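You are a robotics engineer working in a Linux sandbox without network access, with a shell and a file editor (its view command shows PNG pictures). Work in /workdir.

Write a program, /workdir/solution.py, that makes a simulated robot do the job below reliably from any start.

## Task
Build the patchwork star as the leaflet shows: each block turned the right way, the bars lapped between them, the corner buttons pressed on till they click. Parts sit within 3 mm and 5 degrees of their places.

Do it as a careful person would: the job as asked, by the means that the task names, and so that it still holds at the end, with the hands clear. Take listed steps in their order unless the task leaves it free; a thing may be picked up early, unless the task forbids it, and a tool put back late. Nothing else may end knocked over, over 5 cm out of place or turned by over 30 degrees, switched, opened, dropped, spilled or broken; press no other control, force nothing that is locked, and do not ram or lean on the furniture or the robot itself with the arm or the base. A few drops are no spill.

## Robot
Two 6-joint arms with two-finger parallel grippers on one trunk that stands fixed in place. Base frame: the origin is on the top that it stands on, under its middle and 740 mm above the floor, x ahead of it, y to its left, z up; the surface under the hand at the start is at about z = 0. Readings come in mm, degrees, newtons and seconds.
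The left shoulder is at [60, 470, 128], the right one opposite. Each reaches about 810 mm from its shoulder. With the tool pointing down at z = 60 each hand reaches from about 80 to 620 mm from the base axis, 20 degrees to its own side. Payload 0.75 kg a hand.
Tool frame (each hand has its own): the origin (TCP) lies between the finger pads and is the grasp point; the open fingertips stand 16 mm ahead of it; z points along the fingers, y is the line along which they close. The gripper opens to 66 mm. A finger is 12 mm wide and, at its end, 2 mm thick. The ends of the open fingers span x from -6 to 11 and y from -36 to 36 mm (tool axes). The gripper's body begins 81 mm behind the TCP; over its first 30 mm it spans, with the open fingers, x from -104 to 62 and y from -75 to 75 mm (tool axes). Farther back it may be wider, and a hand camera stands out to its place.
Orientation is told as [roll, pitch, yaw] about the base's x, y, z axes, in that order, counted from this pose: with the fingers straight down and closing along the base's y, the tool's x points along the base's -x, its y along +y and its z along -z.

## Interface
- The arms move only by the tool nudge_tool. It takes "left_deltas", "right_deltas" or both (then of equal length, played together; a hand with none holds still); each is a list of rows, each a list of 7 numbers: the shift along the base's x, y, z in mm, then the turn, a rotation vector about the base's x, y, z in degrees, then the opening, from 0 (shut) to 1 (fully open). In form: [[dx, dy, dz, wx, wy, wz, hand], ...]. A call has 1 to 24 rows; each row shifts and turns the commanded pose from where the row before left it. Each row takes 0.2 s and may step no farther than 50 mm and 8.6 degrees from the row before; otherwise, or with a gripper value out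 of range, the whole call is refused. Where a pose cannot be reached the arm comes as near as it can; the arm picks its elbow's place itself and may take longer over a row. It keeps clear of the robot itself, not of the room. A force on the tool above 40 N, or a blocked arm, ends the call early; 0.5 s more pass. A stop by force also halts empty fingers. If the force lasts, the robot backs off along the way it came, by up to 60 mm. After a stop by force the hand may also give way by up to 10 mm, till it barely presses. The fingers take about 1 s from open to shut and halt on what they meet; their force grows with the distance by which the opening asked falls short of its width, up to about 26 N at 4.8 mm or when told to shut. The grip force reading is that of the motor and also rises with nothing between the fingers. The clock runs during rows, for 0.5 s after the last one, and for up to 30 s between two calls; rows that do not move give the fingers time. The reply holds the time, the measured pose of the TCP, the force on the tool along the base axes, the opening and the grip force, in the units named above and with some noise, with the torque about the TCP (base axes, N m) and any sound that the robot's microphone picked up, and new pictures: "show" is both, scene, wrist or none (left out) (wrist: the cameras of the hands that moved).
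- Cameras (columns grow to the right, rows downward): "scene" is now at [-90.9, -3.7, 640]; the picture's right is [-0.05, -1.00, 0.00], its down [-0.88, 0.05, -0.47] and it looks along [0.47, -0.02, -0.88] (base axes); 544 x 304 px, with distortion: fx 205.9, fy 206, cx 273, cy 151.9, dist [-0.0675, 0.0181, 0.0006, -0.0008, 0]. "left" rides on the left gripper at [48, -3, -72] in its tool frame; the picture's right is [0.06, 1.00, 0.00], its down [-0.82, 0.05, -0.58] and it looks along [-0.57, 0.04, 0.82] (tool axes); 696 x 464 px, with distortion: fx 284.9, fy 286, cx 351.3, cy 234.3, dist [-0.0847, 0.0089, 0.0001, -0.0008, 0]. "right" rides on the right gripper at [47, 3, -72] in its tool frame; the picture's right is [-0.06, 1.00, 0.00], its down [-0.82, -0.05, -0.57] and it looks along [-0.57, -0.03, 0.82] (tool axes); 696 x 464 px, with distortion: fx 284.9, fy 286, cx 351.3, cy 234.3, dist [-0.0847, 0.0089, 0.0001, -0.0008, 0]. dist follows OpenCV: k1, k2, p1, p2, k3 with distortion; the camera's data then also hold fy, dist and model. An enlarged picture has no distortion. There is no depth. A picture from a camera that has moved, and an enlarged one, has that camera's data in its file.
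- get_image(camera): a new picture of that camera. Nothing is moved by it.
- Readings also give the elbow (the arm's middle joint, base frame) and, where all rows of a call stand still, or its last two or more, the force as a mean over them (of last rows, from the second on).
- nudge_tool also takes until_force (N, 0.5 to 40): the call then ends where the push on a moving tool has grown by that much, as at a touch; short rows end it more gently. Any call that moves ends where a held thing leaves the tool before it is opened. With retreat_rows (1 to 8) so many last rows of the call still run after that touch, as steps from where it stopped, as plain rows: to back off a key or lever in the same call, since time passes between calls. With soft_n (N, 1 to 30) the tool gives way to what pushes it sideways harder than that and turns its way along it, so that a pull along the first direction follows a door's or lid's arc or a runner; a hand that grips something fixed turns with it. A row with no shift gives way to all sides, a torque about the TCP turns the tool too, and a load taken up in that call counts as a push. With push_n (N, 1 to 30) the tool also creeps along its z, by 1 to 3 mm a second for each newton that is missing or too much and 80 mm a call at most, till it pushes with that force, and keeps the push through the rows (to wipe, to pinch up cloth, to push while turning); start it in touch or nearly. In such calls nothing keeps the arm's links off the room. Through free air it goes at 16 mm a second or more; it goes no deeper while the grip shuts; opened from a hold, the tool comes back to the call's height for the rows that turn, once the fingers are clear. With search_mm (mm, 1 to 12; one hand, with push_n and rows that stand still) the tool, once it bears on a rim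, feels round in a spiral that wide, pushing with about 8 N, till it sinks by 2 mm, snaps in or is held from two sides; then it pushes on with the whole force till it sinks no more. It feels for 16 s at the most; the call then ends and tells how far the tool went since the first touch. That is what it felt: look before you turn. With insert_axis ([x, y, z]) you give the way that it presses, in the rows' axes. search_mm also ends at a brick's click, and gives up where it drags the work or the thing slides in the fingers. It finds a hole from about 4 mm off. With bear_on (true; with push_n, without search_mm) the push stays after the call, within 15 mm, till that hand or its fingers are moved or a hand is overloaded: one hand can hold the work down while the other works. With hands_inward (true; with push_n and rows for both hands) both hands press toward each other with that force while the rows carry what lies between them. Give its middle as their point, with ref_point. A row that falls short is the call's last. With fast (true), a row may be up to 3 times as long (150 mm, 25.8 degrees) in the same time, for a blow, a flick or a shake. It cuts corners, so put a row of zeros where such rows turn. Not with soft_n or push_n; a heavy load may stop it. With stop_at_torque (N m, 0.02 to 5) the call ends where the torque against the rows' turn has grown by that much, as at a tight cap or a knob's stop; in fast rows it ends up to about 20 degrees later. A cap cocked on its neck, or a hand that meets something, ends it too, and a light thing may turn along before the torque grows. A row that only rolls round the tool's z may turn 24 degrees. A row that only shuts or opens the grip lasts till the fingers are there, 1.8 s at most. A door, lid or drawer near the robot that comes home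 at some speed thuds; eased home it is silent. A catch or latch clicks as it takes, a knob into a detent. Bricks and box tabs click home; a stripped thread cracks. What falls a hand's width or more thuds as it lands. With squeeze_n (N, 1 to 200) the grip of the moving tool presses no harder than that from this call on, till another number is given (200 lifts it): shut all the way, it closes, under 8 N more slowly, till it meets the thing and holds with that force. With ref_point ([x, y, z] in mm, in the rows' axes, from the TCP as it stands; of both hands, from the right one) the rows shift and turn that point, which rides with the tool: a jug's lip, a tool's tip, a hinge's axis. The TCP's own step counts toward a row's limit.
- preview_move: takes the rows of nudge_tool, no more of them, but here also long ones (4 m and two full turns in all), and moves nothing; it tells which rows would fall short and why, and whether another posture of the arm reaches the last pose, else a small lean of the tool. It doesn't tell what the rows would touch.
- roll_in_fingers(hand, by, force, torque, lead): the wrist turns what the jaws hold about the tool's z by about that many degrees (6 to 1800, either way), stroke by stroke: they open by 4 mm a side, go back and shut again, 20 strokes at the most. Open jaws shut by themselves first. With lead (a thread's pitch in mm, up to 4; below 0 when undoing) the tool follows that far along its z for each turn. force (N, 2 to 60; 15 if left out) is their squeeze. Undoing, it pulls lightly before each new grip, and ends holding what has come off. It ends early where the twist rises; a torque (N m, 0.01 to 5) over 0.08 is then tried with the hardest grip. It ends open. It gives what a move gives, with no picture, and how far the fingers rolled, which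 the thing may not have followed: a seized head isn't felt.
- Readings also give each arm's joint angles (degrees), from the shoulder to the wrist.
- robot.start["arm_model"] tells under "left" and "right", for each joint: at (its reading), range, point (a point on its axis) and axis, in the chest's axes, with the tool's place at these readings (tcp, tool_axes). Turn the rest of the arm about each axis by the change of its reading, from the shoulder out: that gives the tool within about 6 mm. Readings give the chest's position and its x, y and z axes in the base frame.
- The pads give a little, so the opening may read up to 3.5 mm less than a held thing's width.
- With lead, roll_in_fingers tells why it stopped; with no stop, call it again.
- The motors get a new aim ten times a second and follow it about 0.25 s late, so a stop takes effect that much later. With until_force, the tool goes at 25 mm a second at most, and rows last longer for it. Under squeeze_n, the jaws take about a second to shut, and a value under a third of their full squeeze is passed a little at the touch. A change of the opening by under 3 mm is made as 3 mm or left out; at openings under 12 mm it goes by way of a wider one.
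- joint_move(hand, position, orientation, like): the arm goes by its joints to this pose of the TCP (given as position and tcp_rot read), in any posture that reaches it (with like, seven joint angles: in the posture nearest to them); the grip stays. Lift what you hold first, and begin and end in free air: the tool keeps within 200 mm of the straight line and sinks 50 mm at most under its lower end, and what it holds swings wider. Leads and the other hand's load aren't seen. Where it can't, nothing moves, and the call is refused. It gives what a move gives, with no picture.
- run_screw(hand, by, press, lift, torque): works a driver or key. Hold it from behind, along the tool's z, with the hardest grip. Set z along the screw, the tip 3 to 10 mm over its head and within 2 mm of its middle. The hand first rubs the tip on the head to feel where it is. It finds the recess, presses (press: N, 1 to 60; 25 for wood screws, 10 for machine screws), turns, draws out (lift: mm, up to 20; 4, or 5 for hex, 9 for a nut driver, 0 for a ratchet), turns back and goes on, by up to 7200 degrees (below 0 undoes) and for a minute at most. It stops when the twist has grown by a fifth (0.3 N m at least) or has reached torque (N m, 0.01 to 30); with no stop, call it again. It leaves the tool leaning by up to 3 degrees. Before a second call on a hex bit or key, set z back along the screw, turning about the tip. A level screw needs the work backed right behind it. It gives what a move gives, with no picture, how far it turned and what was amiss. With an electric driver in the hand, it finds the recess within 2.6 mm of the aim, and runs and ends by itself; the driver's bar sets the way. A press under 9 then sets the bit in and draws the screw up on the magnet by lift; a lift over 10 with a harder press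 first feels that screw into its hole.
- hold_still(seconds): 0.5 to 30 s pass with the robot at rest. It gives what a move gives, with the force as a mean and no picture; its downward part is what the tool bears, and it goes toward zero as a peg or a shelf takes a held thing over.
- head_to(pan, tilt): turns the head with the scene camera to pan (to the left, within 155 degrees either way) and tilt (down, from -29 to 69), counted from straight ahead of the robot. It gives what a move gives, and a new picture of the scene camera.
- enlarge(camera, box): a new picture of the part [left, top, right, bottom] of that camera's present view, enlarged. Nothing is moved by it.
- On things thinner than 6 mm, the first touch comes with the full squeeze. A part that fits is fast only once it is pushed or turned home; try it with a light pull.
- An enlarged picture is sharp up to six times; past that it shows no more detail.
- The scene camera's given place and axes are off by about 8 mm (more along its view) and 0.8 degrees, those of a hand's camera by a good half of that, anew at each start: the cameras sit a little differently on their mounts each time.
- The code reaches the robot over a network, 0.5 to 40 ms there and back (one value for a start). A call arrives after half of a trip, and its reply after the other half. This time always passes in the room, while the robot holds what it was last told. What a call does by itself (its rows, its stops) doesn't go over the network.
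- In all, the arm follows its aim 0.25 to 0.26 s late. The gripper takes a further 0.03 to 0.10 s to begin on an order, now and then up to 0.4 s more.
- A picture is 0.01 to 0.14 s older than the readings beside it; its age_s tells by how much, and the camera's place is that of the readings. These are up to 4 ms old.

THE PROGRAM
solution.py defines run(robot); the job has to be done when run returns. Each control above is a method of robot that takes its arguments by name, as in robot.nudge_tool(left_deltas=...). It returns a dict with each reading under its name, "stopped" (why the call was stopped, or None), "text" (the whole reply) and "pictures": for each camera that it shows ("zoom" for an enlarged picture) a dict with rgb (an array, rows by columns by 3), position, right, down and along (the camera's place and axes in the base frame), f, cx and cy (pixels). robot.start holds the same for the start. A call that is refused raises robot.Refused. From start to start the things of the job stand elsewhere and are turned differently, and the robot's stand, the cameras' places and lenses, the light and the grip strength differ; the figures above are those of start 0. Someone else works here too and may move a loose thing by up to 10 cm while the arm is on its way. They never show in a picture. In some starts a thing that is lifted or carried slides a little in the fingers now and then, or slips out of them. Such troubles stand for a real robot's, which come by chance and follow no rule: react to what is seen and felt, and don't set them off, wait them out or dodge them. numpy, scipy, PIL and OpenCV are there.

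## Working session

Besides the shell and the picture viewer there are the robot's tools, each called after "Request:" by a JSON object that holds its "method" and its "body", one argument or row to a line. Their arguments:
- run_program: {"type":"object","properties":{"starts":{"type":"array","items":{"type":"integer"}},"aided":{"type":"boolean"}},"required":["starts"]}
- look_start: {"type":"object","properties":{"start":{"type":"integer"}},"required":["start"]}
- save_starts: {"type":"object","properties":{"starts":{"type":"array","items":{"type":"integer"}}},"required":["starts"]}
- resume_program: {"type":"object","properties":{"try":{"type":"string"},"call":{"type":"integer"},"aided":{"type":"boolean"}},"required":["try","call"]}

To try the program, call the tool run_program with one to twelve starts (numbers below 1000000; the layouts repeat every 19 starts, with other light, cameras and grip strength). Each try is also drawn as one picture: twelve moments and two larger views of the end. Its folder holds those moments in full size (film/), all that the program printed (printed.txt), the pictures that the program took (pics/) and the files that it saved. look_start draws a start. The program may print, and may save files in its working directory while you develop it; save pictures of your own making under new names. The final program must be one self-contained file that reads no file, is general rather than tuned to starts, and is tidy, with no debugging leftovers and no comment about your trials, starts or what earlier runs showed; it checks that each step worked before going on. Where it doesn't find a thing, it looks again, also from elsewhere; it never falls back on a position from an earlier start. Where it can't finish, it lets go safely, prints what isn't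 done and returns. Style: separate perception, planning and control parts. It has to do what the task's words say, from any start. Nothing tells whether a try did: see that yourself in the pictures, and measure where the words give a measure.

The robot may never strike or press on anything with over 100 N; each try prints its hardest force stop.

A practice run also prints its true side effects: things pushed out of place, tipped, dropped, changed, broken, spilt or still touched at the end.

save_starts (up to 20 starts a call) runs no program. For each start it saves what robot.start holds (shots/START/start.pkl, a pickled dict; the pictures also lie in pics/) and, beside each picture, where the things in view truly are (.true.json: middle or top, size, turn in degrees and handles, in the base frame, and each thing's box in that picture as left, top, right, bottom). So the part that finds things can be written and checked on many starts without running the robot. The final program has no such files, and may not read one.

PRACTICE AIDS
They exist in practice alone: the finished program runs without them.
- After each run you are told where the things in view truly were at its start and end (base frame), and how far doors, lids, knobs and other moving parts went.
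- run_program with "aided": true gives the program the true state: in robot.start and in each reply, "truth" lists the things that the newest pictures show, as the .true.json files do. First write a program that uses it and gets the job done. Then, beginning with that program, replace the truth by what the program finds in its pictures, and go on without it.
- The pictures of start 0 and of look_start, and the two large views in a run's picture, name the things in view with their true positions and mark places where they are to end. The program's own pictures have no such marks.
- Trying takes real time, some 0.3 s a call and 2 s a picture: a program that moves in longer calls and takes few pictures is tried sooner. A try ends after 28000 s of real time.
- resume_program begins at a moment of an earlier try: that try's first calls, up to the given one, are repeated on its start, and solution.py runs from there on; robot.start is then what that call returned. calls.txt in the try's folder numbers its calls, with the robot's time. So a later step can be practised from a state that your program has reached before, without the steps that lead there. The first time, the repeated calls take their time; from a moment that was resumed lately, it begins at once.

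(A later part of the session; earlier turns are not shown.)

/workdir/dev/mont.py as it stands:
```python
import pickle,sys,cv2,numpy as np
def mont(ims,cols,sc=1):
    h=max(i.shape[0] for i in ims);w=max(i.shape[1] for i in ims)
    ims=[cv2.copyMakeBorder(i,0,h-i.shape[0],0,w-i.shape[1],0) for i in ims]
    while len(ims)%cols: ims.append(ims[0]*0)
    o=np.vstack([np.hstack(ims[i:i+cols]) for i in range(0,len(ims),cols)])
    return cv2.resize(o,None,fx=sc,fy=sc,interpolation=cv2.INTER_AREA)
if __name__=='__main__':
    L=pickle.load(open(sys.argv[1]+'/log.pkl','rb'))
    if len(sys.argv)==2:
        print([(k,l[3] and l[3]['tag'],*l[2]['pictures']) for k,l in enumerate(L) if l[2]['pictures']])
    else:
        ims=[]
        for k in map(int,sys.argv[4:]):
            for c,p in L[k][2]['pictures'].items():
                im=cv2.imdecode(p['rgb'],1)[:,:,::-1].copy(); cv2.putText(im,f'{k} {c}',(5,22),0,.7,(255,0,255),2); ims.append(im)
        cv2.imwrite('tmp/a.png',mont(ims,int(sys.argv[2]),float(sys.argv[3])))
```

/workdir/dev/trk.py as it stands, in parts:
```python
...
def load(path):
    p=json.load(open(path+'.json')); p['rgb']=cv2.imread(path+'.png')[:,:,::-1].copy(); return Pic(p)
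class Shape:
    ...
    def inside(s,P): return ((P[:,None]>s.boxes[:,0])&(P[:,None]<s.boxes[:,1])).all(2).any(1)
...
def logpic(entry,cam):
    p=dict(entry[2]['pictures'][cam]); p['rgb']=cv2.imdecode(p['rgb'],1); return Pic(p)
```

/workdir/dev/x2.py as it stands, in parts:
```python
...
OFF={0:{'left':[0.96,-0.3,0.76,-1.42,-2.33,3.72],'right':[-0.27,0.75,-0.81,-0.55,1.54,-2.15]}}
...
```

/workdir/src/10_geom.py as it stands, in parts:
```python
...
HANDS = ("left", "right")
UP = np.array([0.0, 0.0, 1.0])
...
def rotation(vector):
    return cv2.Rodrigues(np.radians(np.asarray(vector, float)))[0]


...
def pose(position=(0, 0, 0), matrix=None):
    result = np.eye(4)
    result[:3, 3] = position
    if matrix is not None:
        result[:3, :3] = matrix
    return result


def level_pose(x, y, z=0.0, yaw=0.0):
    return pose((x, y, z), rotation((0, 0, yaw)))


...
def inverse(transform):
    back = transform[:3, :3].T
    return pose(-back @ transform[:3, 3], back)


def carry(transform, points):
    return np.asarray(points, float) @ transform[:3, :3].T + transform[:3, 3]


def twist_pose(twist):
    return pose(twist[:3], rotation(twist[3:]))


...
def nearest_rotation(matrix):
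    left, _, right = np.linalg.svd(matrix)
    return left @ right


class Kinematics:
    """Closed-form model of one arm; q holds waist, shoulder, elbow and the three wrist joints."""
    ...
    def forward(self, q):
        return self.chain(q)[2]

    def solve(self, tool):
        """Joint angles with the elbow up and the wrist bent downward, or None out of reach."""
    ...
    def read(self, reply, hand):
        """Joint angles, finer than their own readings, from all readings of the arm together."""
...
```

View /workdir/tmp/a.png

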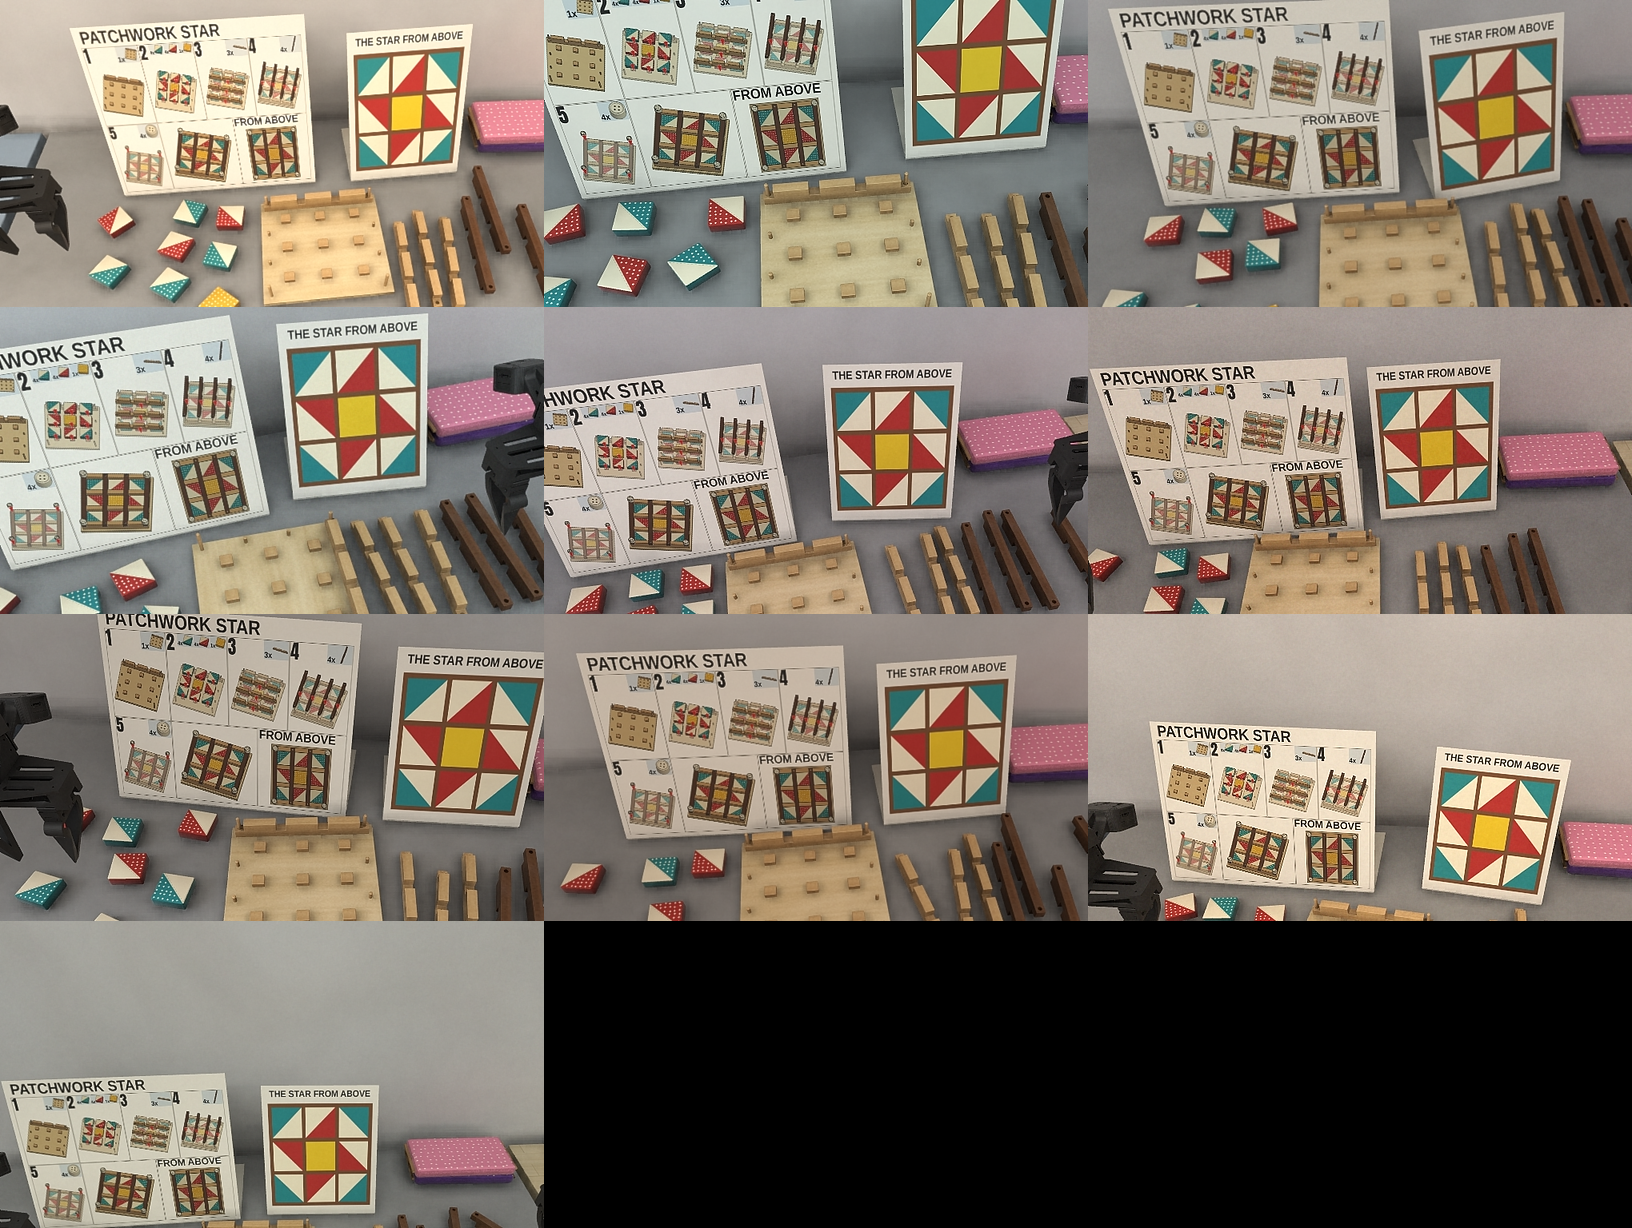

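View /workdir/tmp/b.png

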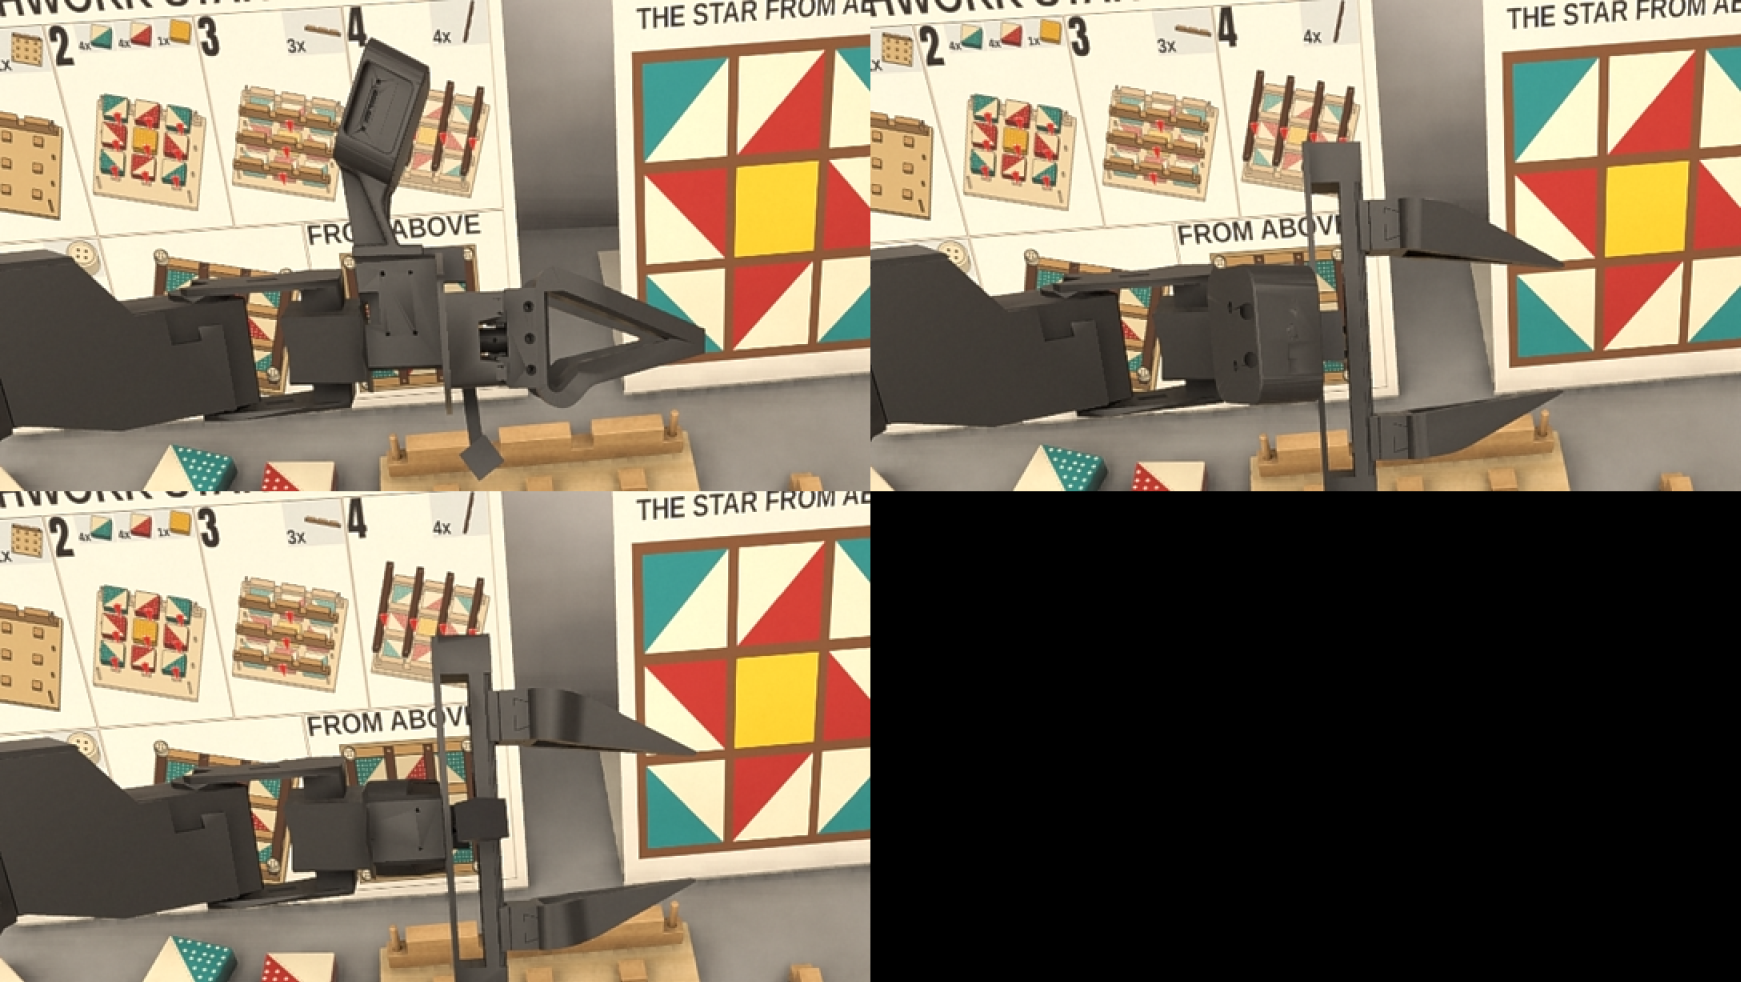

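View /workdir/tmp/c.png

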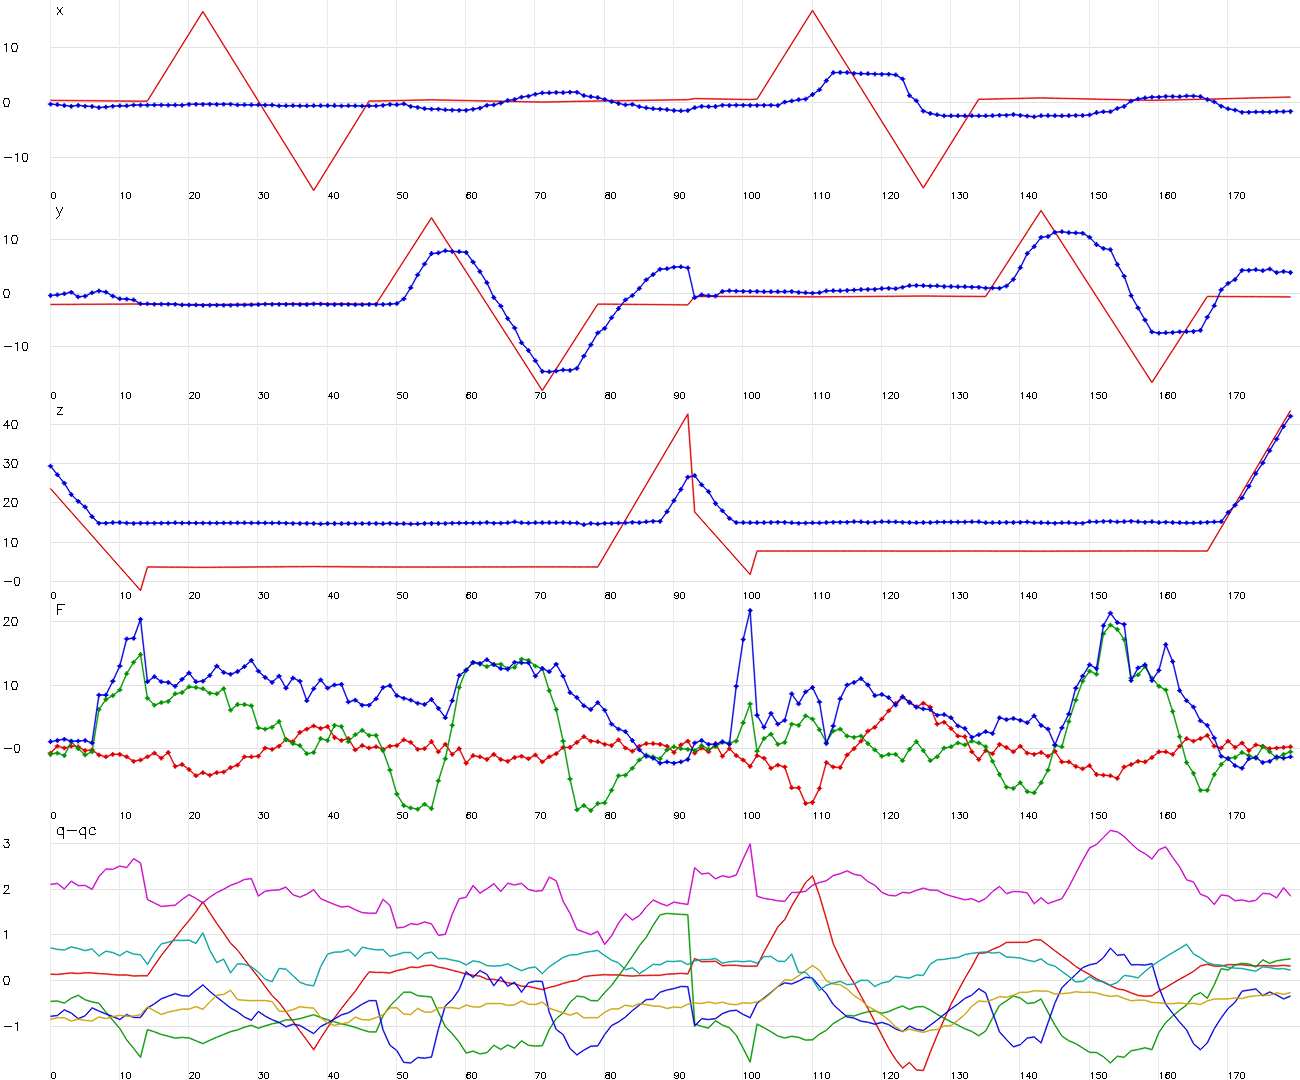

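```bash
cd /workdir && cat > tmp/prof.py <<'E'
import pickle,sys; sys.path.insert(0,'.'); sys.path.insert(0,'dev'); from solution import *; import trk
L=pickle.load(open('runs/008_start0/log.pkl','rb')); K=Kinematics(L[0][2],'left'); off=np.array(OFF[0]['left'])
E=[l for l in L[1:] if l[3]['tag']=='profile' and l[0]=='enlarge']; idx=[i for i,l in enumerate(L) if i and l[3]['tag']=='profile' and l[0]=='enlarge']
for n,(ax,pts) in enumerate([(1,{'tip1':(705,329,28),'tip2':(705,352,28),'wide1':(550,267,45),'wide2':(560,407,45),'d1':(431,68,21),'d2':(398,185,21),'d3':(371,38,21),'d4':(333,160,21),'rail1':(470,292,75),'rail2':(470,386,75),'plate':(447,413,75),'cam1':(503,455,9),'cam2':(482,479,9),'motor':(445,248,15),'base1':(510,287,45),'base2':(510,386,45)}),(0,{'tip':(1563-870,265,-6),'tipb':(1563-870,392,-6),'o1':(1500-870,225,-18),'o2':(1440-870,201,-30),'o3':(1410-870,198,-30),'i3':(1405-870,255,-30),'rail':(1360-870,143,-17),'d1':(1315-870,268,-100),'d2':(1315-870,402,-100)})]):
    pic=trk.logpic(E[n],'zoom'); T=K.forward(K.read(L[idx[n]-1][2],'left')+off); C=inverse(T)@pic.T
    for k,(u,v,c) in pts.items():
        d=C[:3,:3]@pic.ray([[u/1.6,v/1.6]])[0]; c=c*np.sign(C[ax,3]) if ax==1 else c; print(k,C[:3,3]+d*(c-C[ax,3])/d[ax])
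# leaflet feet
feet={0:[(125,195),(343,181),(349,180),(457,176)],1:[(10,196),(303,171),(361,159),(504,146)],2:[(78,205),(314,196),(345,196),(472,179)],3:[(10,262),(270,206),(292,193),(427,178)],4:[(20,270),(253,235),(287,213),(408,212)],5:[(45,240),(268,231),(292,213),(409,203)],6:[(118,184),(347,201),(383,206),(519,216)],7:[(83,224),(316,212),(341,211),(468,206)],8:[(83,273),(286,277),(333,282),(454,291)]}
for st,f in feet.items():
    L=pickle.load(open(f'runs/008_start{st}/log.pkl','rb')); l=[l for l in L[1:] if l[3]['tag']=='card' and l[0]=='enlarge'][0]; pic=trk.logpic(l,'zoom')
    d=pic.ray(f)@pic.T[:3,:3].T; P=pic.T[:3,3]+d*(-pic.T[2,3]/d[:,2:]); print(st,L[0][2]['truth'][0]['centre'][:2],P[:,:2].round().tolist(),round(L[0][2]['pictures']['scene']['f']),L[0][2]['pictures']['scene']['rgb'].shape, L[0][2]['head pan, tilt'],pic.T[:3,3])
E
python3 tmp/prof.py
```

```text
tip1 [  1.51 -28.    24.91]
tip2 [ 10.94 -28.    25.13]
wide1 [-23.55 -45.   -44.06]
wide2 [ 31.01 -45.   -41.31]
d1 [-98.51 -21.   -87.22]
d2 [ -56.96  -21.   -103.5 ]
d3 [-108.76  -21.   -110.02]
d4 [ -66.33  -21.   -128.94]
rail1 [-13.71 -75.   -77.99]
rail2 [ 20.23 -75.   -79.83]
plate [ 30.06 -75.   -89.41]
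cam1 [ 53.57  -9.   -64.35]
cam2 [ 64.04  -9.   -74.57]
motor [-33.49 -15.   -85.66]
base1 [-16.39 -45.   -60.64]
base2 [ 21.92 -45.   -62.22]
tip [-6.   25.41 23.02]
tipb [ -6.   -28.7   24.51]
o1 [-18.    40.69  -7.73]
o2 [-30.    48.73 -34.99]
o3 [-30.   49.9 -47.4]
i3 [-30.    28.52 -50.  ]
rail [-17.    71.88 -66.41]
d1 [-100.     19.81  -88.75]
d2 [-100.    -25.67  -91.23]
0 [385.0, -10.0] [[547.0, 406.0], [563.0, -74.0], [566.0, -88.0], [565.0, -333.0]] 206 (240010,) [-3.0, 62.0] [-90.9  -3.6 640. ]
1 [345.0, 0.0] [[511.0, 448.0], [517.0, -29.0], [534.0, -129.0], [539.0, -379.0]] 265 (253068,) [-5.8, 61.4] [-90.3  -7.1 640.7]
2 [385.0, -10.0] [[575.0, 408.0], [568.0, -26.0], [564.0, -84.0], [592.0, -330.0]] 250 (247485,) [-4.0, 57.6] [-85.2  -5.2 645.6]
3 [392.0, -104.0] [[577.0, 295.0], [567.0, -136.0], [586.0, -182.0], [546.0, -427.0]] 268 (267692,) [-18.4, 55.6] [-86.6 -24.3 648.2]
4 [325.0, 29.0] [[478.0, 444.0], [469.0, 11.0], [511.0, -63.0], [462.0, -304.0]] 222 (260041,) [-12.3, 59.5] [-89.2 -15.4 643. ]
5 [397.0, 124.0] [[522.0, 494.0], [509.0, 60.0], [553.0, 10.0], [561.0, -233.0]] 227 (280141,) [-4.9, 57.6] [-85.4  -6.4 645.5]
6 [395.0, 106.0] [[577.0, 488.0], [585.0, 54.0], [580.0, -12.0], [585.0, -256.0]] 258 (243468,) [7.0, 56.0] [-83.7   9.3 647.7]
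7 [401.0, 32.0] [[573.0, 369.0], [552.0, -65.0], [548.0, -113.0], [532.0, -356.0]] 245 (224438,) [-6.9, 56.7] [-84.5  -9.2 646.7]
8 [371.0, 122.0] [[535.0, 567.0], [559.0, 145.0], [553.0, 48.0], [548.0, -196.0]] 233 (261703,) [4.8, 49.3] [-75.9   7.1 657.1]
```

```bash
cd /workdir && python3 - <<'E'
import pickle,cv2,sys,numpy as np
sys.path.insert(0,'dev'); from mont import mont
ims=[]
for st in range(1,10):
    L=pickle.load(open(f'runs/008_start{st}/log.pkl','rb'))
    l=[l for l in L[1:] if l[0]=='get_image'][0]
    ims.append(cv2.imdecode(l[2]['pictures']['scene']['rgb'],1)[:,:,::-1].copy())
cv2.imwrite('tmp/a.png',mont(ims,3,1))
E
```

```text
(no output)
```

View /workdir/tmp/a.png

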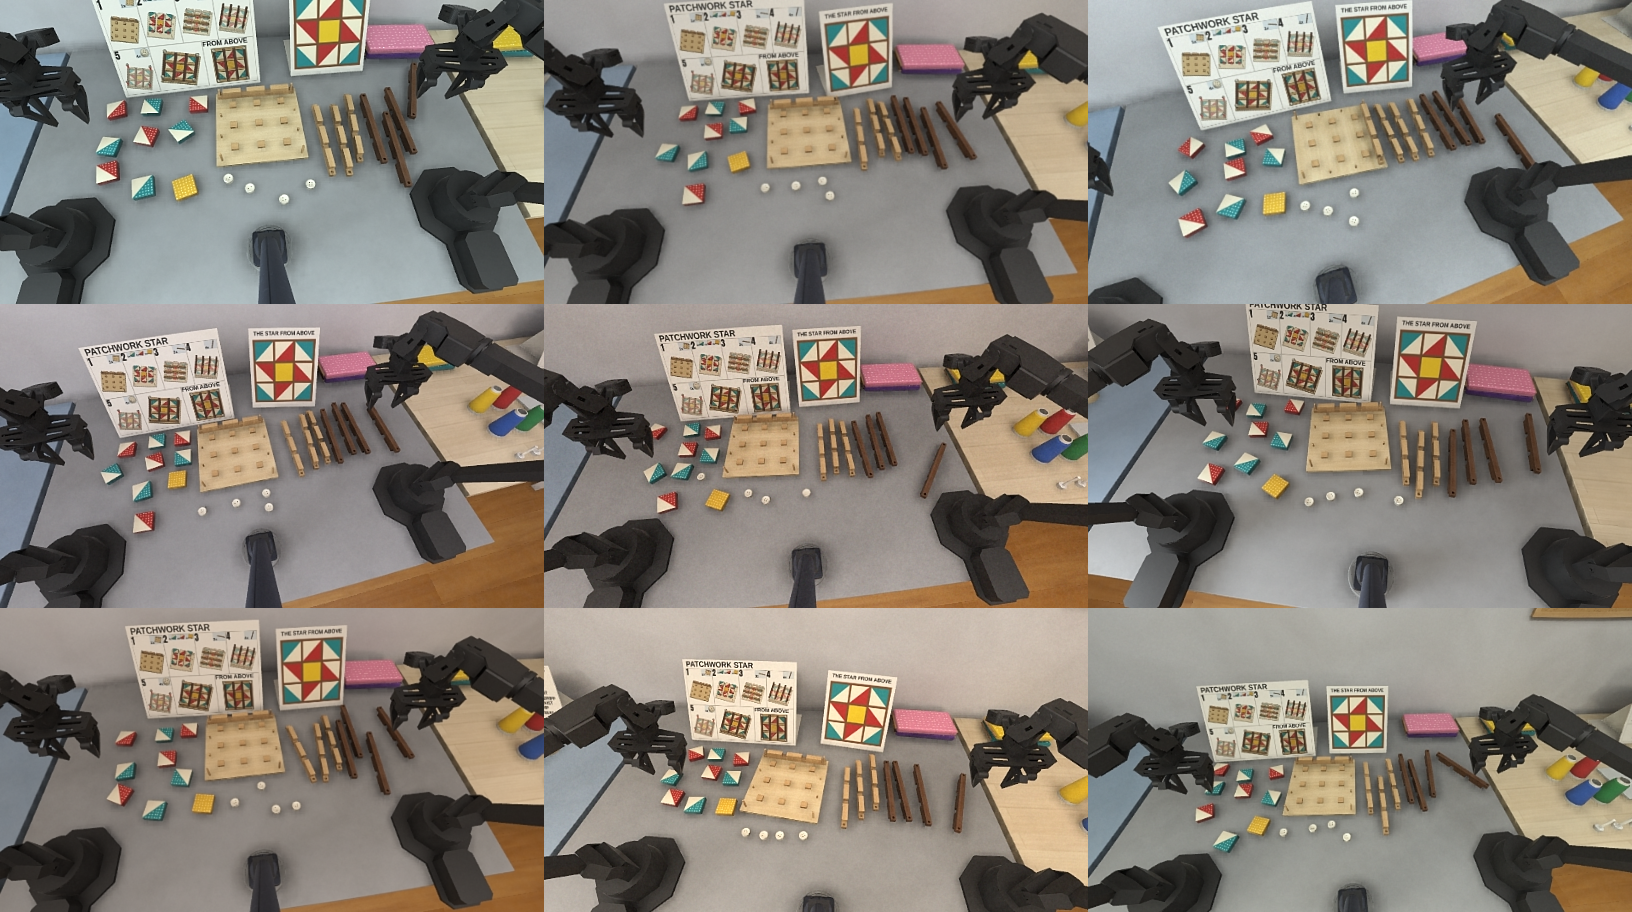

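```bash
cd /workdir
cat > src/20_models.py <<'E'

# ======================================================================================
# Models of the parts and of the finished star
# ======================================================================================

PITCH = 71.0
PLATE = 10.0
STUD = 8.0
BLOCK_HALF, BLOCK_HEIGHT = 27.0, 18.0
BAR_HALF_LENGTH, BAR_HALF_WIDTH, BAR_HEIGHT, LAP = 114.5, 8.0, 28.0, 14.0
BUTTON_RADIUS, BUTTON_HEIGHT = 11.0, 14.0
PIN_RADIUS, HOLE_RADIUS = 3.0, 3.6
SHORT_PIN_TOP, TALL_PIN_TOP = PLATE + 11.0, PLATE + 36.0
RIM = 1.5 * PITCH


class Shape:
    """A union of boxes and upright cylinders, with sample points along its edges and markings.

    A box is (low corner, high corner), a cylinder (x, y, radius, bottom, top), a ring (x, y, radius, z)
    and a line (one end, other end). Outer edges are rounded with the given radius.
    """

    def __init__(self, boxes=(), cylinders=(), rings=(), lines=(), rounding=0.0, step=3.0):
        self.boxes = np.array(boxes, float).reshape(-1, 2, 3)
        self.cylinders = np.array(cylinders, float).reshape(-1, 5)
        self.rounding = rounding
        edges = [edge for box in self.boxes for edge in self._box_edges(box, step)]
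        for x, y, radius, bottom, top in self.cylinders:
            edges += self._circle(x, y, radius, top, UP, step) + self._circle(x, y, radius, bottom, -UP, step)
        for x, y, radius, z in rings:
            edges += self._circle(x, y, radius, z, 0 * UP, step)
        for first, last in np.array(lines, float).reshape(-1, 2, 3):
            length = np.linalg.norm(last - first)
            edges += [(point, (last - first) / length, 0 * UP, 0 * UP)
                      for point in np.linspace(first, last, int(length / step))]
        self.points, self.tangents, self.faces_a, self.faces_b = np.array(edges).transpose(1, 0, 2)

    def _box_edges(self, box, step):
        for axis in range(3):
            along, a, b = np.roll(np.eye(3), -axis, axis=0)
            count = max(1, int(np.ptp(box[:, axis]) / step))
            places = box[0, axis] + (np.arange(count) + 0.5) / count * np.ptp(box[:, axis])
            for i, j in itertools.product((0, 1), repeat=2):
                points = places[:, None] * along + a * box[i] + b * box[j]
                filled = sum(self._in_boxes(points + 0.05 * (u * a + v * b)).astype(int)
                             for u in (-1, 1) for v in (-1, 1))
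                for point, quarters in zip(points, filled):
                    if quarters % 2:
                        outer = float(quarters == 1)
                        yield point, along, outer * (2 * i - 1) * a, outer * (2 * j - 1) * b

    @staticmethod
    def _circle(x, y, radius, z, face, step):
        angles = np.linspace(0, 2 * np.pi, max(12, int(2 * np.pi * radius / step)), endpoint=False)
        spokes = np.c_[np.cos(angles), np.sin(angles), 0 * angles]
        return [(radius * spoke + (x, y, z), np.cross(UP, spoke), abs(face[2]) * spoke, face) for spoke in spokes]

    def _in_boxes(self, points):
        return ((points[:, None] > self.boxes[:, 0]) & (points[:, None] < self.boxes[:, 1])).all(2).any(1)

    def outline(self, eye):
        """Points of the edges that face the eye, where they appear from there, and their tangents."""
        a = ((eye - self.points) * self.faces_a).sum(1, keepdims=True)
        b = ((eye - self.points) * self.faces_b).sum(1, keepdims=True)
        bulge = np.where(a * b < 0, abs(b) * self.faces_a + abs(a) * self.faces_b, self.faces_a + self.faces_b)
        bulge /= np.linalg.norm(bulge, axis=1, keepdims=True) + 1e-9
        points = [self.points + self.rounding * (bulge - self.faces_a - self.faces_b)]
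        sharp, tangents = [self.points], [self.tangents]
        for x, y, radius, bottom, top in self.cylinders:
            toward = eye[:2] - (x, y)
            opening = np.arccos(min(1.0, radius / (np.linalg.norm(toward) + 1e-9)))
            heights = np.linspace(bottom, top, 8)[1:-1, None] * UP
            for angle in np.arctan2(toward[1], toward[0]) + np.array([-opening, opening]):
                flank = heights + (x + radius * np.cos(angle), y + radius * np.sin(angle), 0)
                points, sharp, tangents = points + [flank], sharp + [flank], tangents + [np.tile(UP, (6, 1))]
        facing = ~self.hides(eye, np.vstack(sharp))
        return np.vstack(points)[facing], np.vstack(tangents)[facing]

    def hides(self, eye, points, shrink=0.1):
        """Tells for each point whether the shape stands between it and the eye."""
        rays = points - eye
        rays = np.where(abs(rays) < 1e-9, 1e-9, rays)
        hidden = np.zeros(len(points), bool)
        for low, high in self.boxes:
            a, b = (low + shrink - eye) / rays, (high - shrink - eye) / rays
            enter, leave = np.minimum(a, b).max(1), np.maximum(a, b).min(1)
            hidden |= (enter < leave) & (enter < 1) & (leave > 0)
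        for x, y, radius, bottom, top in self.cylinders:
            origin = eye[:2] - (x, y)
            square, linear = (rays[:, :2] ** 2).sum(1), rays[:, :2] @ origin
            root = np.sqrt(np.maximum(linear ** 2 - square * (origin @ origin - (radius - shrink) ** 2), 0))
            a, b = (bottom + shrink - eye[2]) / rays[:, 2], (top - shrink - eye[2]) / rays[:, 2]
            enter = np.maximum((-linear - root) / square, np.minimum(a, b))
            leave = np.minimum((-linear + root) / square, np.maximum(a, b))
            hidden |= (enter < leave) & (enter < 1) & (leave > 0)
        return hidden

    def distance(self, points):
        """Distance of each point from the shape; below zero inside."""
        excess = [np.maximum(low - points, points - high) for low, high in self.boxes]
        excess += [np.c_[np.linalg.norm(points[:, :2] - (x, y), axis=1) - radius,
                         np.maximum(bottom - points[:, 2], points[:, 2] - top)]
                   for x, y, radius, bottom, top in self.cylinders]
        return np.min([np.linalg.norm(np.maximum(e, 0), axis=1) + np.minimum(e.max(1), 0) for e in excess], axis=0)


def slab(x, y, half_x, half_y, bottom, top):
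    return (x - half_x, y - half_y, bottom), (x + half_x, y + half_y, top)


def bar_boxes(y, bottom, notches_up):
    beam, teeth = (bottom, bottom + LAP) if notches_up else (bottom + LAP, bottom)
    return ([slab(0, y, BAR_HALF_LENGTH, BAR_HALF_WIDTH, beam, beam + LAP)]
            + [slab(i * PITCH, y, BLOCK_HALF, BAR_HALF_WIDTH, teeth, teeth + LAP) for i in (-1, 0, 1)])


def board_shape():
    """The board's fixed bar runs along its x axis, on its +y side."""
    studs = [slab(i * PITCH, j * PITCH, 10, 10, PLATE, PLATE + STUD) for i in (-1, 0, 1) for j in (-1, 0, 1)]
    pins = [(i * RIM, j * PITCH / 2, PIN_RADIUS, PLATE, SHORT_PIN_TOP) for i in (-1, 1) for j in (-1, 1)]
    pins += [(i * RIM, j * RIM, PIN_RADIUS, PLATE + LAP * (j > 0), TALL_PIN_TOP) for i in (-1, 1) for j in (-1, 1)]
    return Shape([slab(0, 0, 122, 122, 0, PLATE)] + studs + bar_boxes(RIM, PLATE, True), pins, rounding=0.8)


def block_shape(split):
    """The coloured half of a split block points to its corner at +x, +y."""
    end = BLOCK_HALF - 3
    return Shape([slab(0, 0, BLOCK_HALF, BLOCK_HALF, 0, BLOCK_HEIGHT)], rounding=1.5, step=2.0,
                 lines=[((-end, end, BLOCK_HEIGHT), (end, -end, BLOCK_HEIGHT))] * split)


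def bar_shape(notches_up):
    holes = [(i * RIM, 0, HOLE_RADIUS, LAP if notches_up else BAR_HEIGHT) for i in (-1, 1)]
    return Shape(bar_boxes(0, 0, notches_up), rings=holes, rounding=0.8)


BOARD = board_shape()
E
cat > src/30_vision.py <<'E'

# ======================================================================================
# Perception: pictures and the fit of a shape's edges to them
# ======================================================================================


def camera_pose(data):
    return pose(data["position"], nearest_rotation(np.c_[data["right"], data["down"], data["along"]]))


def finger_corners(gap, side):
    """Corners of one finger's blade and of its root, in the tool's frame."""
    blade = [(x, y, 16) for x in (-6, 6) for y in (0, 2)] + [(x, y, -52) for x in (-30, 28) for y in (0, 24)]
    root = [(x, y, z) for x, z in ((-30, -52), (28, -42), (28, -56), (18, -72), (-22, -72)) for y in (3, 25)]
    return [(np.array(corners) + (0, gap / 2, 0)) * (1, side, 1) for corners in (blade, root)]


class Picture:
    """A camera picture with its lens, its place in the room, and the bodies that block its view."""

    def __init__(self, data, place, blockers=()):
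        self.rgb = data["rgb"]
        self.size = np.array(self.rgb.shape[1::-1])
        self.focal = np.array([data["f"], data.get("fy", data["f"])])
        self.middle = np.array([data["cx"], data["cy"]]) - 0.5
        self.distortion = np.array(data.get("dist", np.zeros(5)), float)
        self.logs = np.log(cv2.GaussianBlur(self.rgb.astype(np.float32), (0, 0), 0.6) + 12)
        self.place = place
        self.shadows = [cv2.convexHull(self._slopes(corners).astype(np.float32))[:, 0] for corners in blockers]

    def _slopes(self, points):
        local = carry(inverse(self.place), points)
        return local[:, :2] / np.maximum(local[:, 2:], 1e-3)

    def project(self, points):
        x, y = self._slopes(points).T
        k1, k2, p1, p2, k3 = self.distortion
        square = np.minimum(x * x + y * y, 3.5)
        gain = 1 + square * (k1 + square * (k2 + square * k3))
        bent = np.c_[x * gain + 2 * p1 * x * y + p2 * (square + 2 * x * x),
                     y * gain + 2 * p2 * x * y + p1 * (square + 2 * y * y)]
        return bent * self.focal + self.middle

    def sees(self, points, margin=4):
        pixels, slopes = self.project(points), self._slopes(points)
        seen = (pixels > margin).all(1) & (pixels < self.size - 1 - margin).all(1)
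        for hull in self.shadows:
            sides = np.roll(hull, -1, axis=0) - hull
            outward = np.c_[sides[:, 1], -sides[:, 0]] / np.linalg.norm(sides, axis=1, keepdims=True)
            seen &= (slopes @ outward.T - (hull * outward).sum(1)).max(1) > margin / self.focal[0]
        return seen

    def sample(self, pixels):
        """Logarithms of red, green and blue at a two-dimensional array of pixel places."""
        return cv2.remap(self.logs, pixels.astype(np.float32), None, cv2.INTER_LINEAR,
                         borderMode=cv2.BORDER_REPLICATE)

    def edges_across(self, pixels, normals, reach):
        """Places and strengths of the steps in brightness or colour along each normal."""
        steps = np.arange(-reach - 1, reach + 1.01, 0.5)
        lines = pixels[:, None] + steps[:, None] * normals[:, None]
        sideways = normals[:, None, ::-1] * (1, -1)
        profile = sum(self.sample(lines + k * sideways) for k in (-1.5, 0, 1.5)) / 3
        change = profile[:, 2:] - profile[:, :-2]
        light = change.mean(2, keepdims=True)
        strength = np.sqrt(light[..., 0] ** 2 + 6 * ((change - light) ** 2).sum(2))
        before, here, after = strength[:, :-2], strength[:, 1:-1], strength[:, 2:]
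        peak = (here > before) & (here >= after) & (here > 0.025)
        places = steps[2:-2] + 0.25 * (before - after) / np.minimum(before - 2 * here + after, -1e-9)
        return np.where(peak, places, 0), np.where(peak, np.minimum(here / 0.12, 1), 0)


@dataclass
class Fit:
    place: np.ndarray
    points: np.ndarray
    quality: float = 0.0


def visible_edges(picture, pieces, place, others):
    """Edge points and tangents, in the room, of pieces (shape, pose) that ride on place."""
    eye = picture.place[:3, 3]
    bodies = [(shape, place @ local) for shape, local in pieces]
    points, tangents, owners = [], [], []
    for index, (shape, where) in enumerate(bodies):
        own_points, own_tangents = shape.outline(carry(inverse(where), eye))
        points.append(carry(where, own_points))
        tangents.append(own_tangents @ where[:3, :3].T)
        owners.append(np.full(len(own_points), index))
    points, tangents, owners = np.vstack(points), np.vstack(tangents), np.concatenate(owners)
    seen = picture.sees(points)
    for index, (shape, where) in enumerate(bodies + list(others)):
        back, open_ = inverse(where), seen & (owners != index)
        seen[open_] = ~shape.hides(carry(back, eye), carry(back, points[open_]), shrink=-0.3)
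    return points[seen], tangents[seen]


def fit_edges(picture, pieces, guess, spread, others=(), reach=12):
    """Moves pieces from a guessed pose till their edges lie on the picture's.

    spread is how far the guess may be off: three shifts along and three turns about its own axes.
    reach is how far, in pixels, edges are sought; others are (shape, pose) that may hide some.
    """
    twist, stiffness = np.zeros(6), np.diag(1 / np.array(spread, float) ** 2)
    for window, blurs in ((reach, np.geomspace(reach / 2, 1.5, 6)), (5, (2, 1.4, 1)), (3, (1, 0.7, 0.7))):
        place = guess @ twist_pose(twist)
        points, tangents = visible_edges(picture, pieces, place, others)
        if len(points) < 10:
            return Fit(guess, points)
        pixels, local = picture.project(points), carry(inverse(place), points)
        along = picture.project(points + 0.1 * tangents) - pixels
        normals = along[:, ::-1] * (-1, 1) / (np.linalg.norm(along, axis=1, keepdims=True) + 1e-12)
        found, strength = picture.edges_across(pixels, normals, window)
        slopes = np.array([((picture.project(carry(guess @ twist_pose(twist + step), local)) - pixels)
                            * normals).sum(1) for step in np.eye(6) * 0.01]).T / 0.01
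        change = np.zeros(6)
        for blur in np.repeat(blurs, 3):
            votes = strength * np.exp(-0.5 * ((found - (slopes @ change)[:, None]) / blur) ** 2)
            total = votes.sum(1)
            targets, trust = (votes * found).sum(1) / (total + 1e-12), total / (total + 0.2)
            weighted = slopes.T * trust / (2 * blur) ** 2
            change = np.linalg.solve(weighted @ slopes + stiffness, weighted @ targets - stiffness @ twist)
        twist = twist + change
    return Fit(guess @ twist_pose(twist), local, float(np.mean(trust > 0.4)))
E
cat > dev/lib.py <<'E'
import pickle,sys,glob,time,types
import numpy as np, cv2
src=''.join(open(f).read() for f in sorted(glob.glob('/workdir/src/*.py')))
exec(compile(src,'src','exec'),globals())
sys.path.insert(0,'/workdir/dev')
from mont import mont
np.set_printoptions(suppress=True,precision=2,linewidth=200)
def load(run): return pickle.load(open(f'/workdir/runs/{run}/log.pkl','rb'))
def pdata(entry,cam=None):
    ps=entry[2]['pictures']; p=dict(ps[cam or next(iter(ps))]); p['rgb']=cv2.imdecode(p['rgb'],1); return p
def canvas(pic,sc=1): return cv2.resize(pic.rgb[:,:,::-1],None,fx=sc,fy=sc,interpolation=cv2.INTER_CUBIC)
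def dots(im,pic,P,col=(255,0,0),r=.9):
    sc=im.shape[1]/pic.size[0]
    for u in pic.project(P):
        if abs(u).max()<5000:
            p=((u+.5)*sc-.5)*16; cv2.circle(im,(int(p[0]),int(p[1])),int(r*16),col,-1,cv2.LINE_AA,4)
    return im
def shade(im,pic):
    sc=im.shape[1]/pic.size[0]
    for h in pic.shadows:
        s=np.vstack([np.linspace(a,b,60) for a,b in zip(h,np.roll(h,-1,0))]); dots(im,pic,carry(pic.place,np.c_[s,np.ones(len(s))]*50),(0,255,0),.7)
    return im
E
cat > tmp/cal1.py <<'E'
import sys; sys.path.insert(0,'dev'); from lib import *
I=np.eye(4); out={}
for st in range(10):
    L=load(f'008_start{st}'); S=L[0][2]; b=S['truth'][0]; B0=level_pose(*b['centre'][:2],0,b['yaw'])
    K={h:Kinematics(S,h) for h in HANDS}; M={h:inverse(K[h].forward(K[h].read(S,h)))@camera_pose(S['pictures'][h]) for h in HANDS}
    x=np.zeros(28); V=[]
    def cam(h,q,x):
        o=x[12*HANDS.index(h):][:12]; return K[h].forward(q+o[:6]), K[h].forward(q+o[:6])@M[h]@twist_pose(o[6:])
    def res(x):
        B=B0@level_pose(x[24],x[25],x[27],x[26]); r=[]
        for h,q,P,Pc,k in V:
            Q=carry(inverse(cam(h,q,x)[1])@B,P); r.append(((Q[:,:2]/Q[:,2:]-Pc[:,:2]/Pc[:,2:])*285).ravel()/2)
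        return np.r_[np.concatenate(r),x/np.array([3]*6+[4,4,7,.4,.4,.4]+[3]*6+[4,4,7,.4,.4,.4]+[10,10,2,3])]
    t0=time.time(); qs=[]
    for k,l in enumerate(L):
        if k and isinstance(l[3]['tag'],tuple) and l[3]['tag'][0]=='view' and l[2]['pictures']:
            h=l[3]['tag'][1]; q=K[h].read(l[2],h); T,C=cam(h,q,x); B=B0@level_pose(x[24],x[25],x[27],x[26])
            pic=Picture(pdata(l),C,[carry(T,c) for s in(-1,1) for c in finger_corners(66,s)])
            best=None
            for a,b_ in sorted(itertools.product((0,-4,4,-8,8),repeat=2),key=np.linalg.norm):
                f=fit_edges(pic,[(BOARD,I)],C@pose(matrix=rotation((a,b_,0)))@inverse(C)@B,(20,20,20,5,5,5),reach=20)
                f=fit_edges(pic,[(BOARD,I)],f.place,(20,20,20,5,5,5),reach=10)
                if best is None or f.quality>best.quality: best=f
                if best.quality>.8: break
            qs.append((round(best.quality,2),a,b_) if a or b_ else round(best.quality,2))
            if best.quality<.7: continue
            P=best.points[::len(best.points)//25]; V.append((h,q,P,carry(inverse(C)@best.place,P),k))
            x=least_squares(res,x).x
    r=res(x)[:-28]*2
    print(st,qs,'rms px %.2f'%r.std(),'t %.0f'%(time.time()-t0)); print('   L',x[:12],'\n   R',x[12:24],'B',x[24:])
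    out[st]=(x,M,B0@level_pose(x[24],x[25],x[27],x[26]))
pickle.dump(out,open('tmp/cal.pkl','wb'))
E
python3 tmp/cal1.py
```

```text
0 [0.99, 0.98, 0.99, 0.98, 0.98, 0.98, 0.98, 0.97, 0.96, 0.91, 0.97, 0.98, 0.97, 0.97] rms px 1.04 t 2
   L [ 1.26 -0.23  0.24 -1.12 -1.83  3.81 -5.06 -0.85  4.64  0.37  0.03 -0.01] 
   R [-0.17 -0.15 -0.11 -0.41  1.78 -1.79 -1.69  3.67 -6.4   0.58  0.07  0.03] B [ 2.24 -4.15 -0.77  7.77]
1 [0.95, 0.92, 0.95, 0.99, 0.97, 0.96, 0.97, (0.91, 4, 0), 0.91, 0.91, 0.87, 0.97, 0.92, 0.93] rms px 1.00 t 3
   L [-2.33 -0.18 -0.01  4.29  0.04 -3.56  3.26  1.64 10.81  0.19  0.33  0.28] 
   R [  0.32  -0.43   0.63   1.23  -4.61   3.24  -6.84   3.59 -12.35  -0.17   0.31   0.36] B [-1.54  8.1   0.23  3.94]
2 [0.99, 0.94, 0.98, 0.98, 0.98, 0.99, 0.98, 0.97, 0.97, 0.95, 0.97, 0.98, 0.98, 0.98] rms px 0.34 t 2
   L [ 1.5   0.82 -1.07 -2.31 -0.8  -1.69  5.6  -2.99  2.12  0.4   0.18  0.11] 
   R [-0.36  0.06  0.   -0.43  1.06 -1.86  0.18  4.34  1.23  0.25  0.07  0.01] B [ 3.73 -0.33 -0.7   3.03]
3 [0.98, 0.98, 0.97, 0.93, 0.97, 0.99, 0.98, 0.99, 0.97, 0.98, 0.99, 0.96, 0.99, 0.96] rms px 0.43 t 2
   L [ 0.98  0.36 -0.27 -1.75 -2.05  1.5  -1.37 -0.73  8.67  0.28 -0.26 -0.2 ] 
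   R [-0.29  0.02  0.08  0.24 -0.95 -1.52 -1.11 -0.71 -6.46  0.36 -0.42 -0.31] B [-4.13  0.12  0.05  2.06]
4 [0.97, 0.95, 0.96, 0.98, 0.99, 0.98, 0.99, 0.98, 0.98, 0.95, 0.96, 0.96, 0.98, 0.99] rms px 0.36 t 2
   L [ 0.3   0.2  -0.41 -1.16  0.32  0.58 -5.16  1.18 -2.52  0.03  0.05  0.08] 
   R [-0.85 -0.38 -0.02  2.43  0.08  1.09  3.1  -1.25 -1.11  0.38 -0.31 -0.22] B [-1.66  0.76 -0.38  2.71]
5 [0.98, 0.96, 0.99, 0.98, 0.97, 0.97, 0.97, 0.95, 0.93, 0.95, 0.94, 0.94, 0.94, 0.96] rms px 0.31 t 2
   L [ 0.78 -0.02  0.15 -0.98 -1.24 -0.4   0.66  2.12 -5.13  0.11 -0.2  -0.14] 
   R [ 0.54  0.51 -0.23 -2.44  0.55  0.95 -0.96  2.82 -8.69  0.21  0.15  0.14] B [ 1.95 -0.05  0.32  2.38]
6 [0.97, 0.97, 0.98, 0.99, 0.97, 0.98, 0.96, 0.97, 0.98, 0.98, 0.93, 0.97, 0.98, 0.98] rms px 0.62 t 2
   L [-0.62  0.03 -0.01  2.65 -0.33  1.96  2.9  -0.54 -3.74  0.09  0.03 -0.05] 
   R [ 0.18  0.31  0.46 -1.89  0.48 -0.82  1.56  0.13  2.71  0.21 -0.04 -0.06] B [ 4.57 -1.09  0.18  1.03]
7 [(0.99, 4, 0), 0.94, 0.99, 0.99, 0.99, 0.99, 0.97, (0.99, 0, 4), 0.92, 0.96, 0.99, 0.99, 0.99, 0.99] rms px 0.28 t 3
   L [ 0.95  0.23 -0.61 -2.73 -1.77  0.61  1.25  2.11  3.7  -0.3  -0.14 -0.13] 
   R [ 0.82  0.08 -0.16 -0.94 -3.26  1.46 -2.61 -0.47 -7.06 -0.35  0.14  0.16] B [-1.3   6.26 -0.1   3.47]
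8 [0.97, 0.97, 0.98, 0.98, 0.98, 0.99, 0.97, 0.92, 0.95, 0.93, 0.94, 0.95, 0.95, 0.95] rms px 0.35 t 3
   L [ 0.64  0.11  0.21 -1.67  0.95  2.64 -0.13  2.49  1.6   0.01  0.23  0.11] 
   R [ 1.4   0.31 -0.16 -2.99  0.25  2.6   0.92 -2.2  -5.63  0.16  0.14  0.14] B [ 0.02 -5.77 -0.42  1.65]
9 [0.98, 0.96, 0.99, 0.99, 0.99, 0.99, 0.98, 0.94, 0.93, 0.91, 0.91, 0.92, 0.9, 0.94] rms px 0.40 t 3
   L [ 0.34  0.12 -0.25 -0.08 -1.94 -0.67  0.46 -4.44  0.41 -0.12  0.08  0.06] 
   R [ 0.86  0.43 -0.32 -3.   -1.02  2.26  4.41  1.97  1.34 -0.06  0.16  0.11] B [1.45 5.63 0.2  1.96]
```

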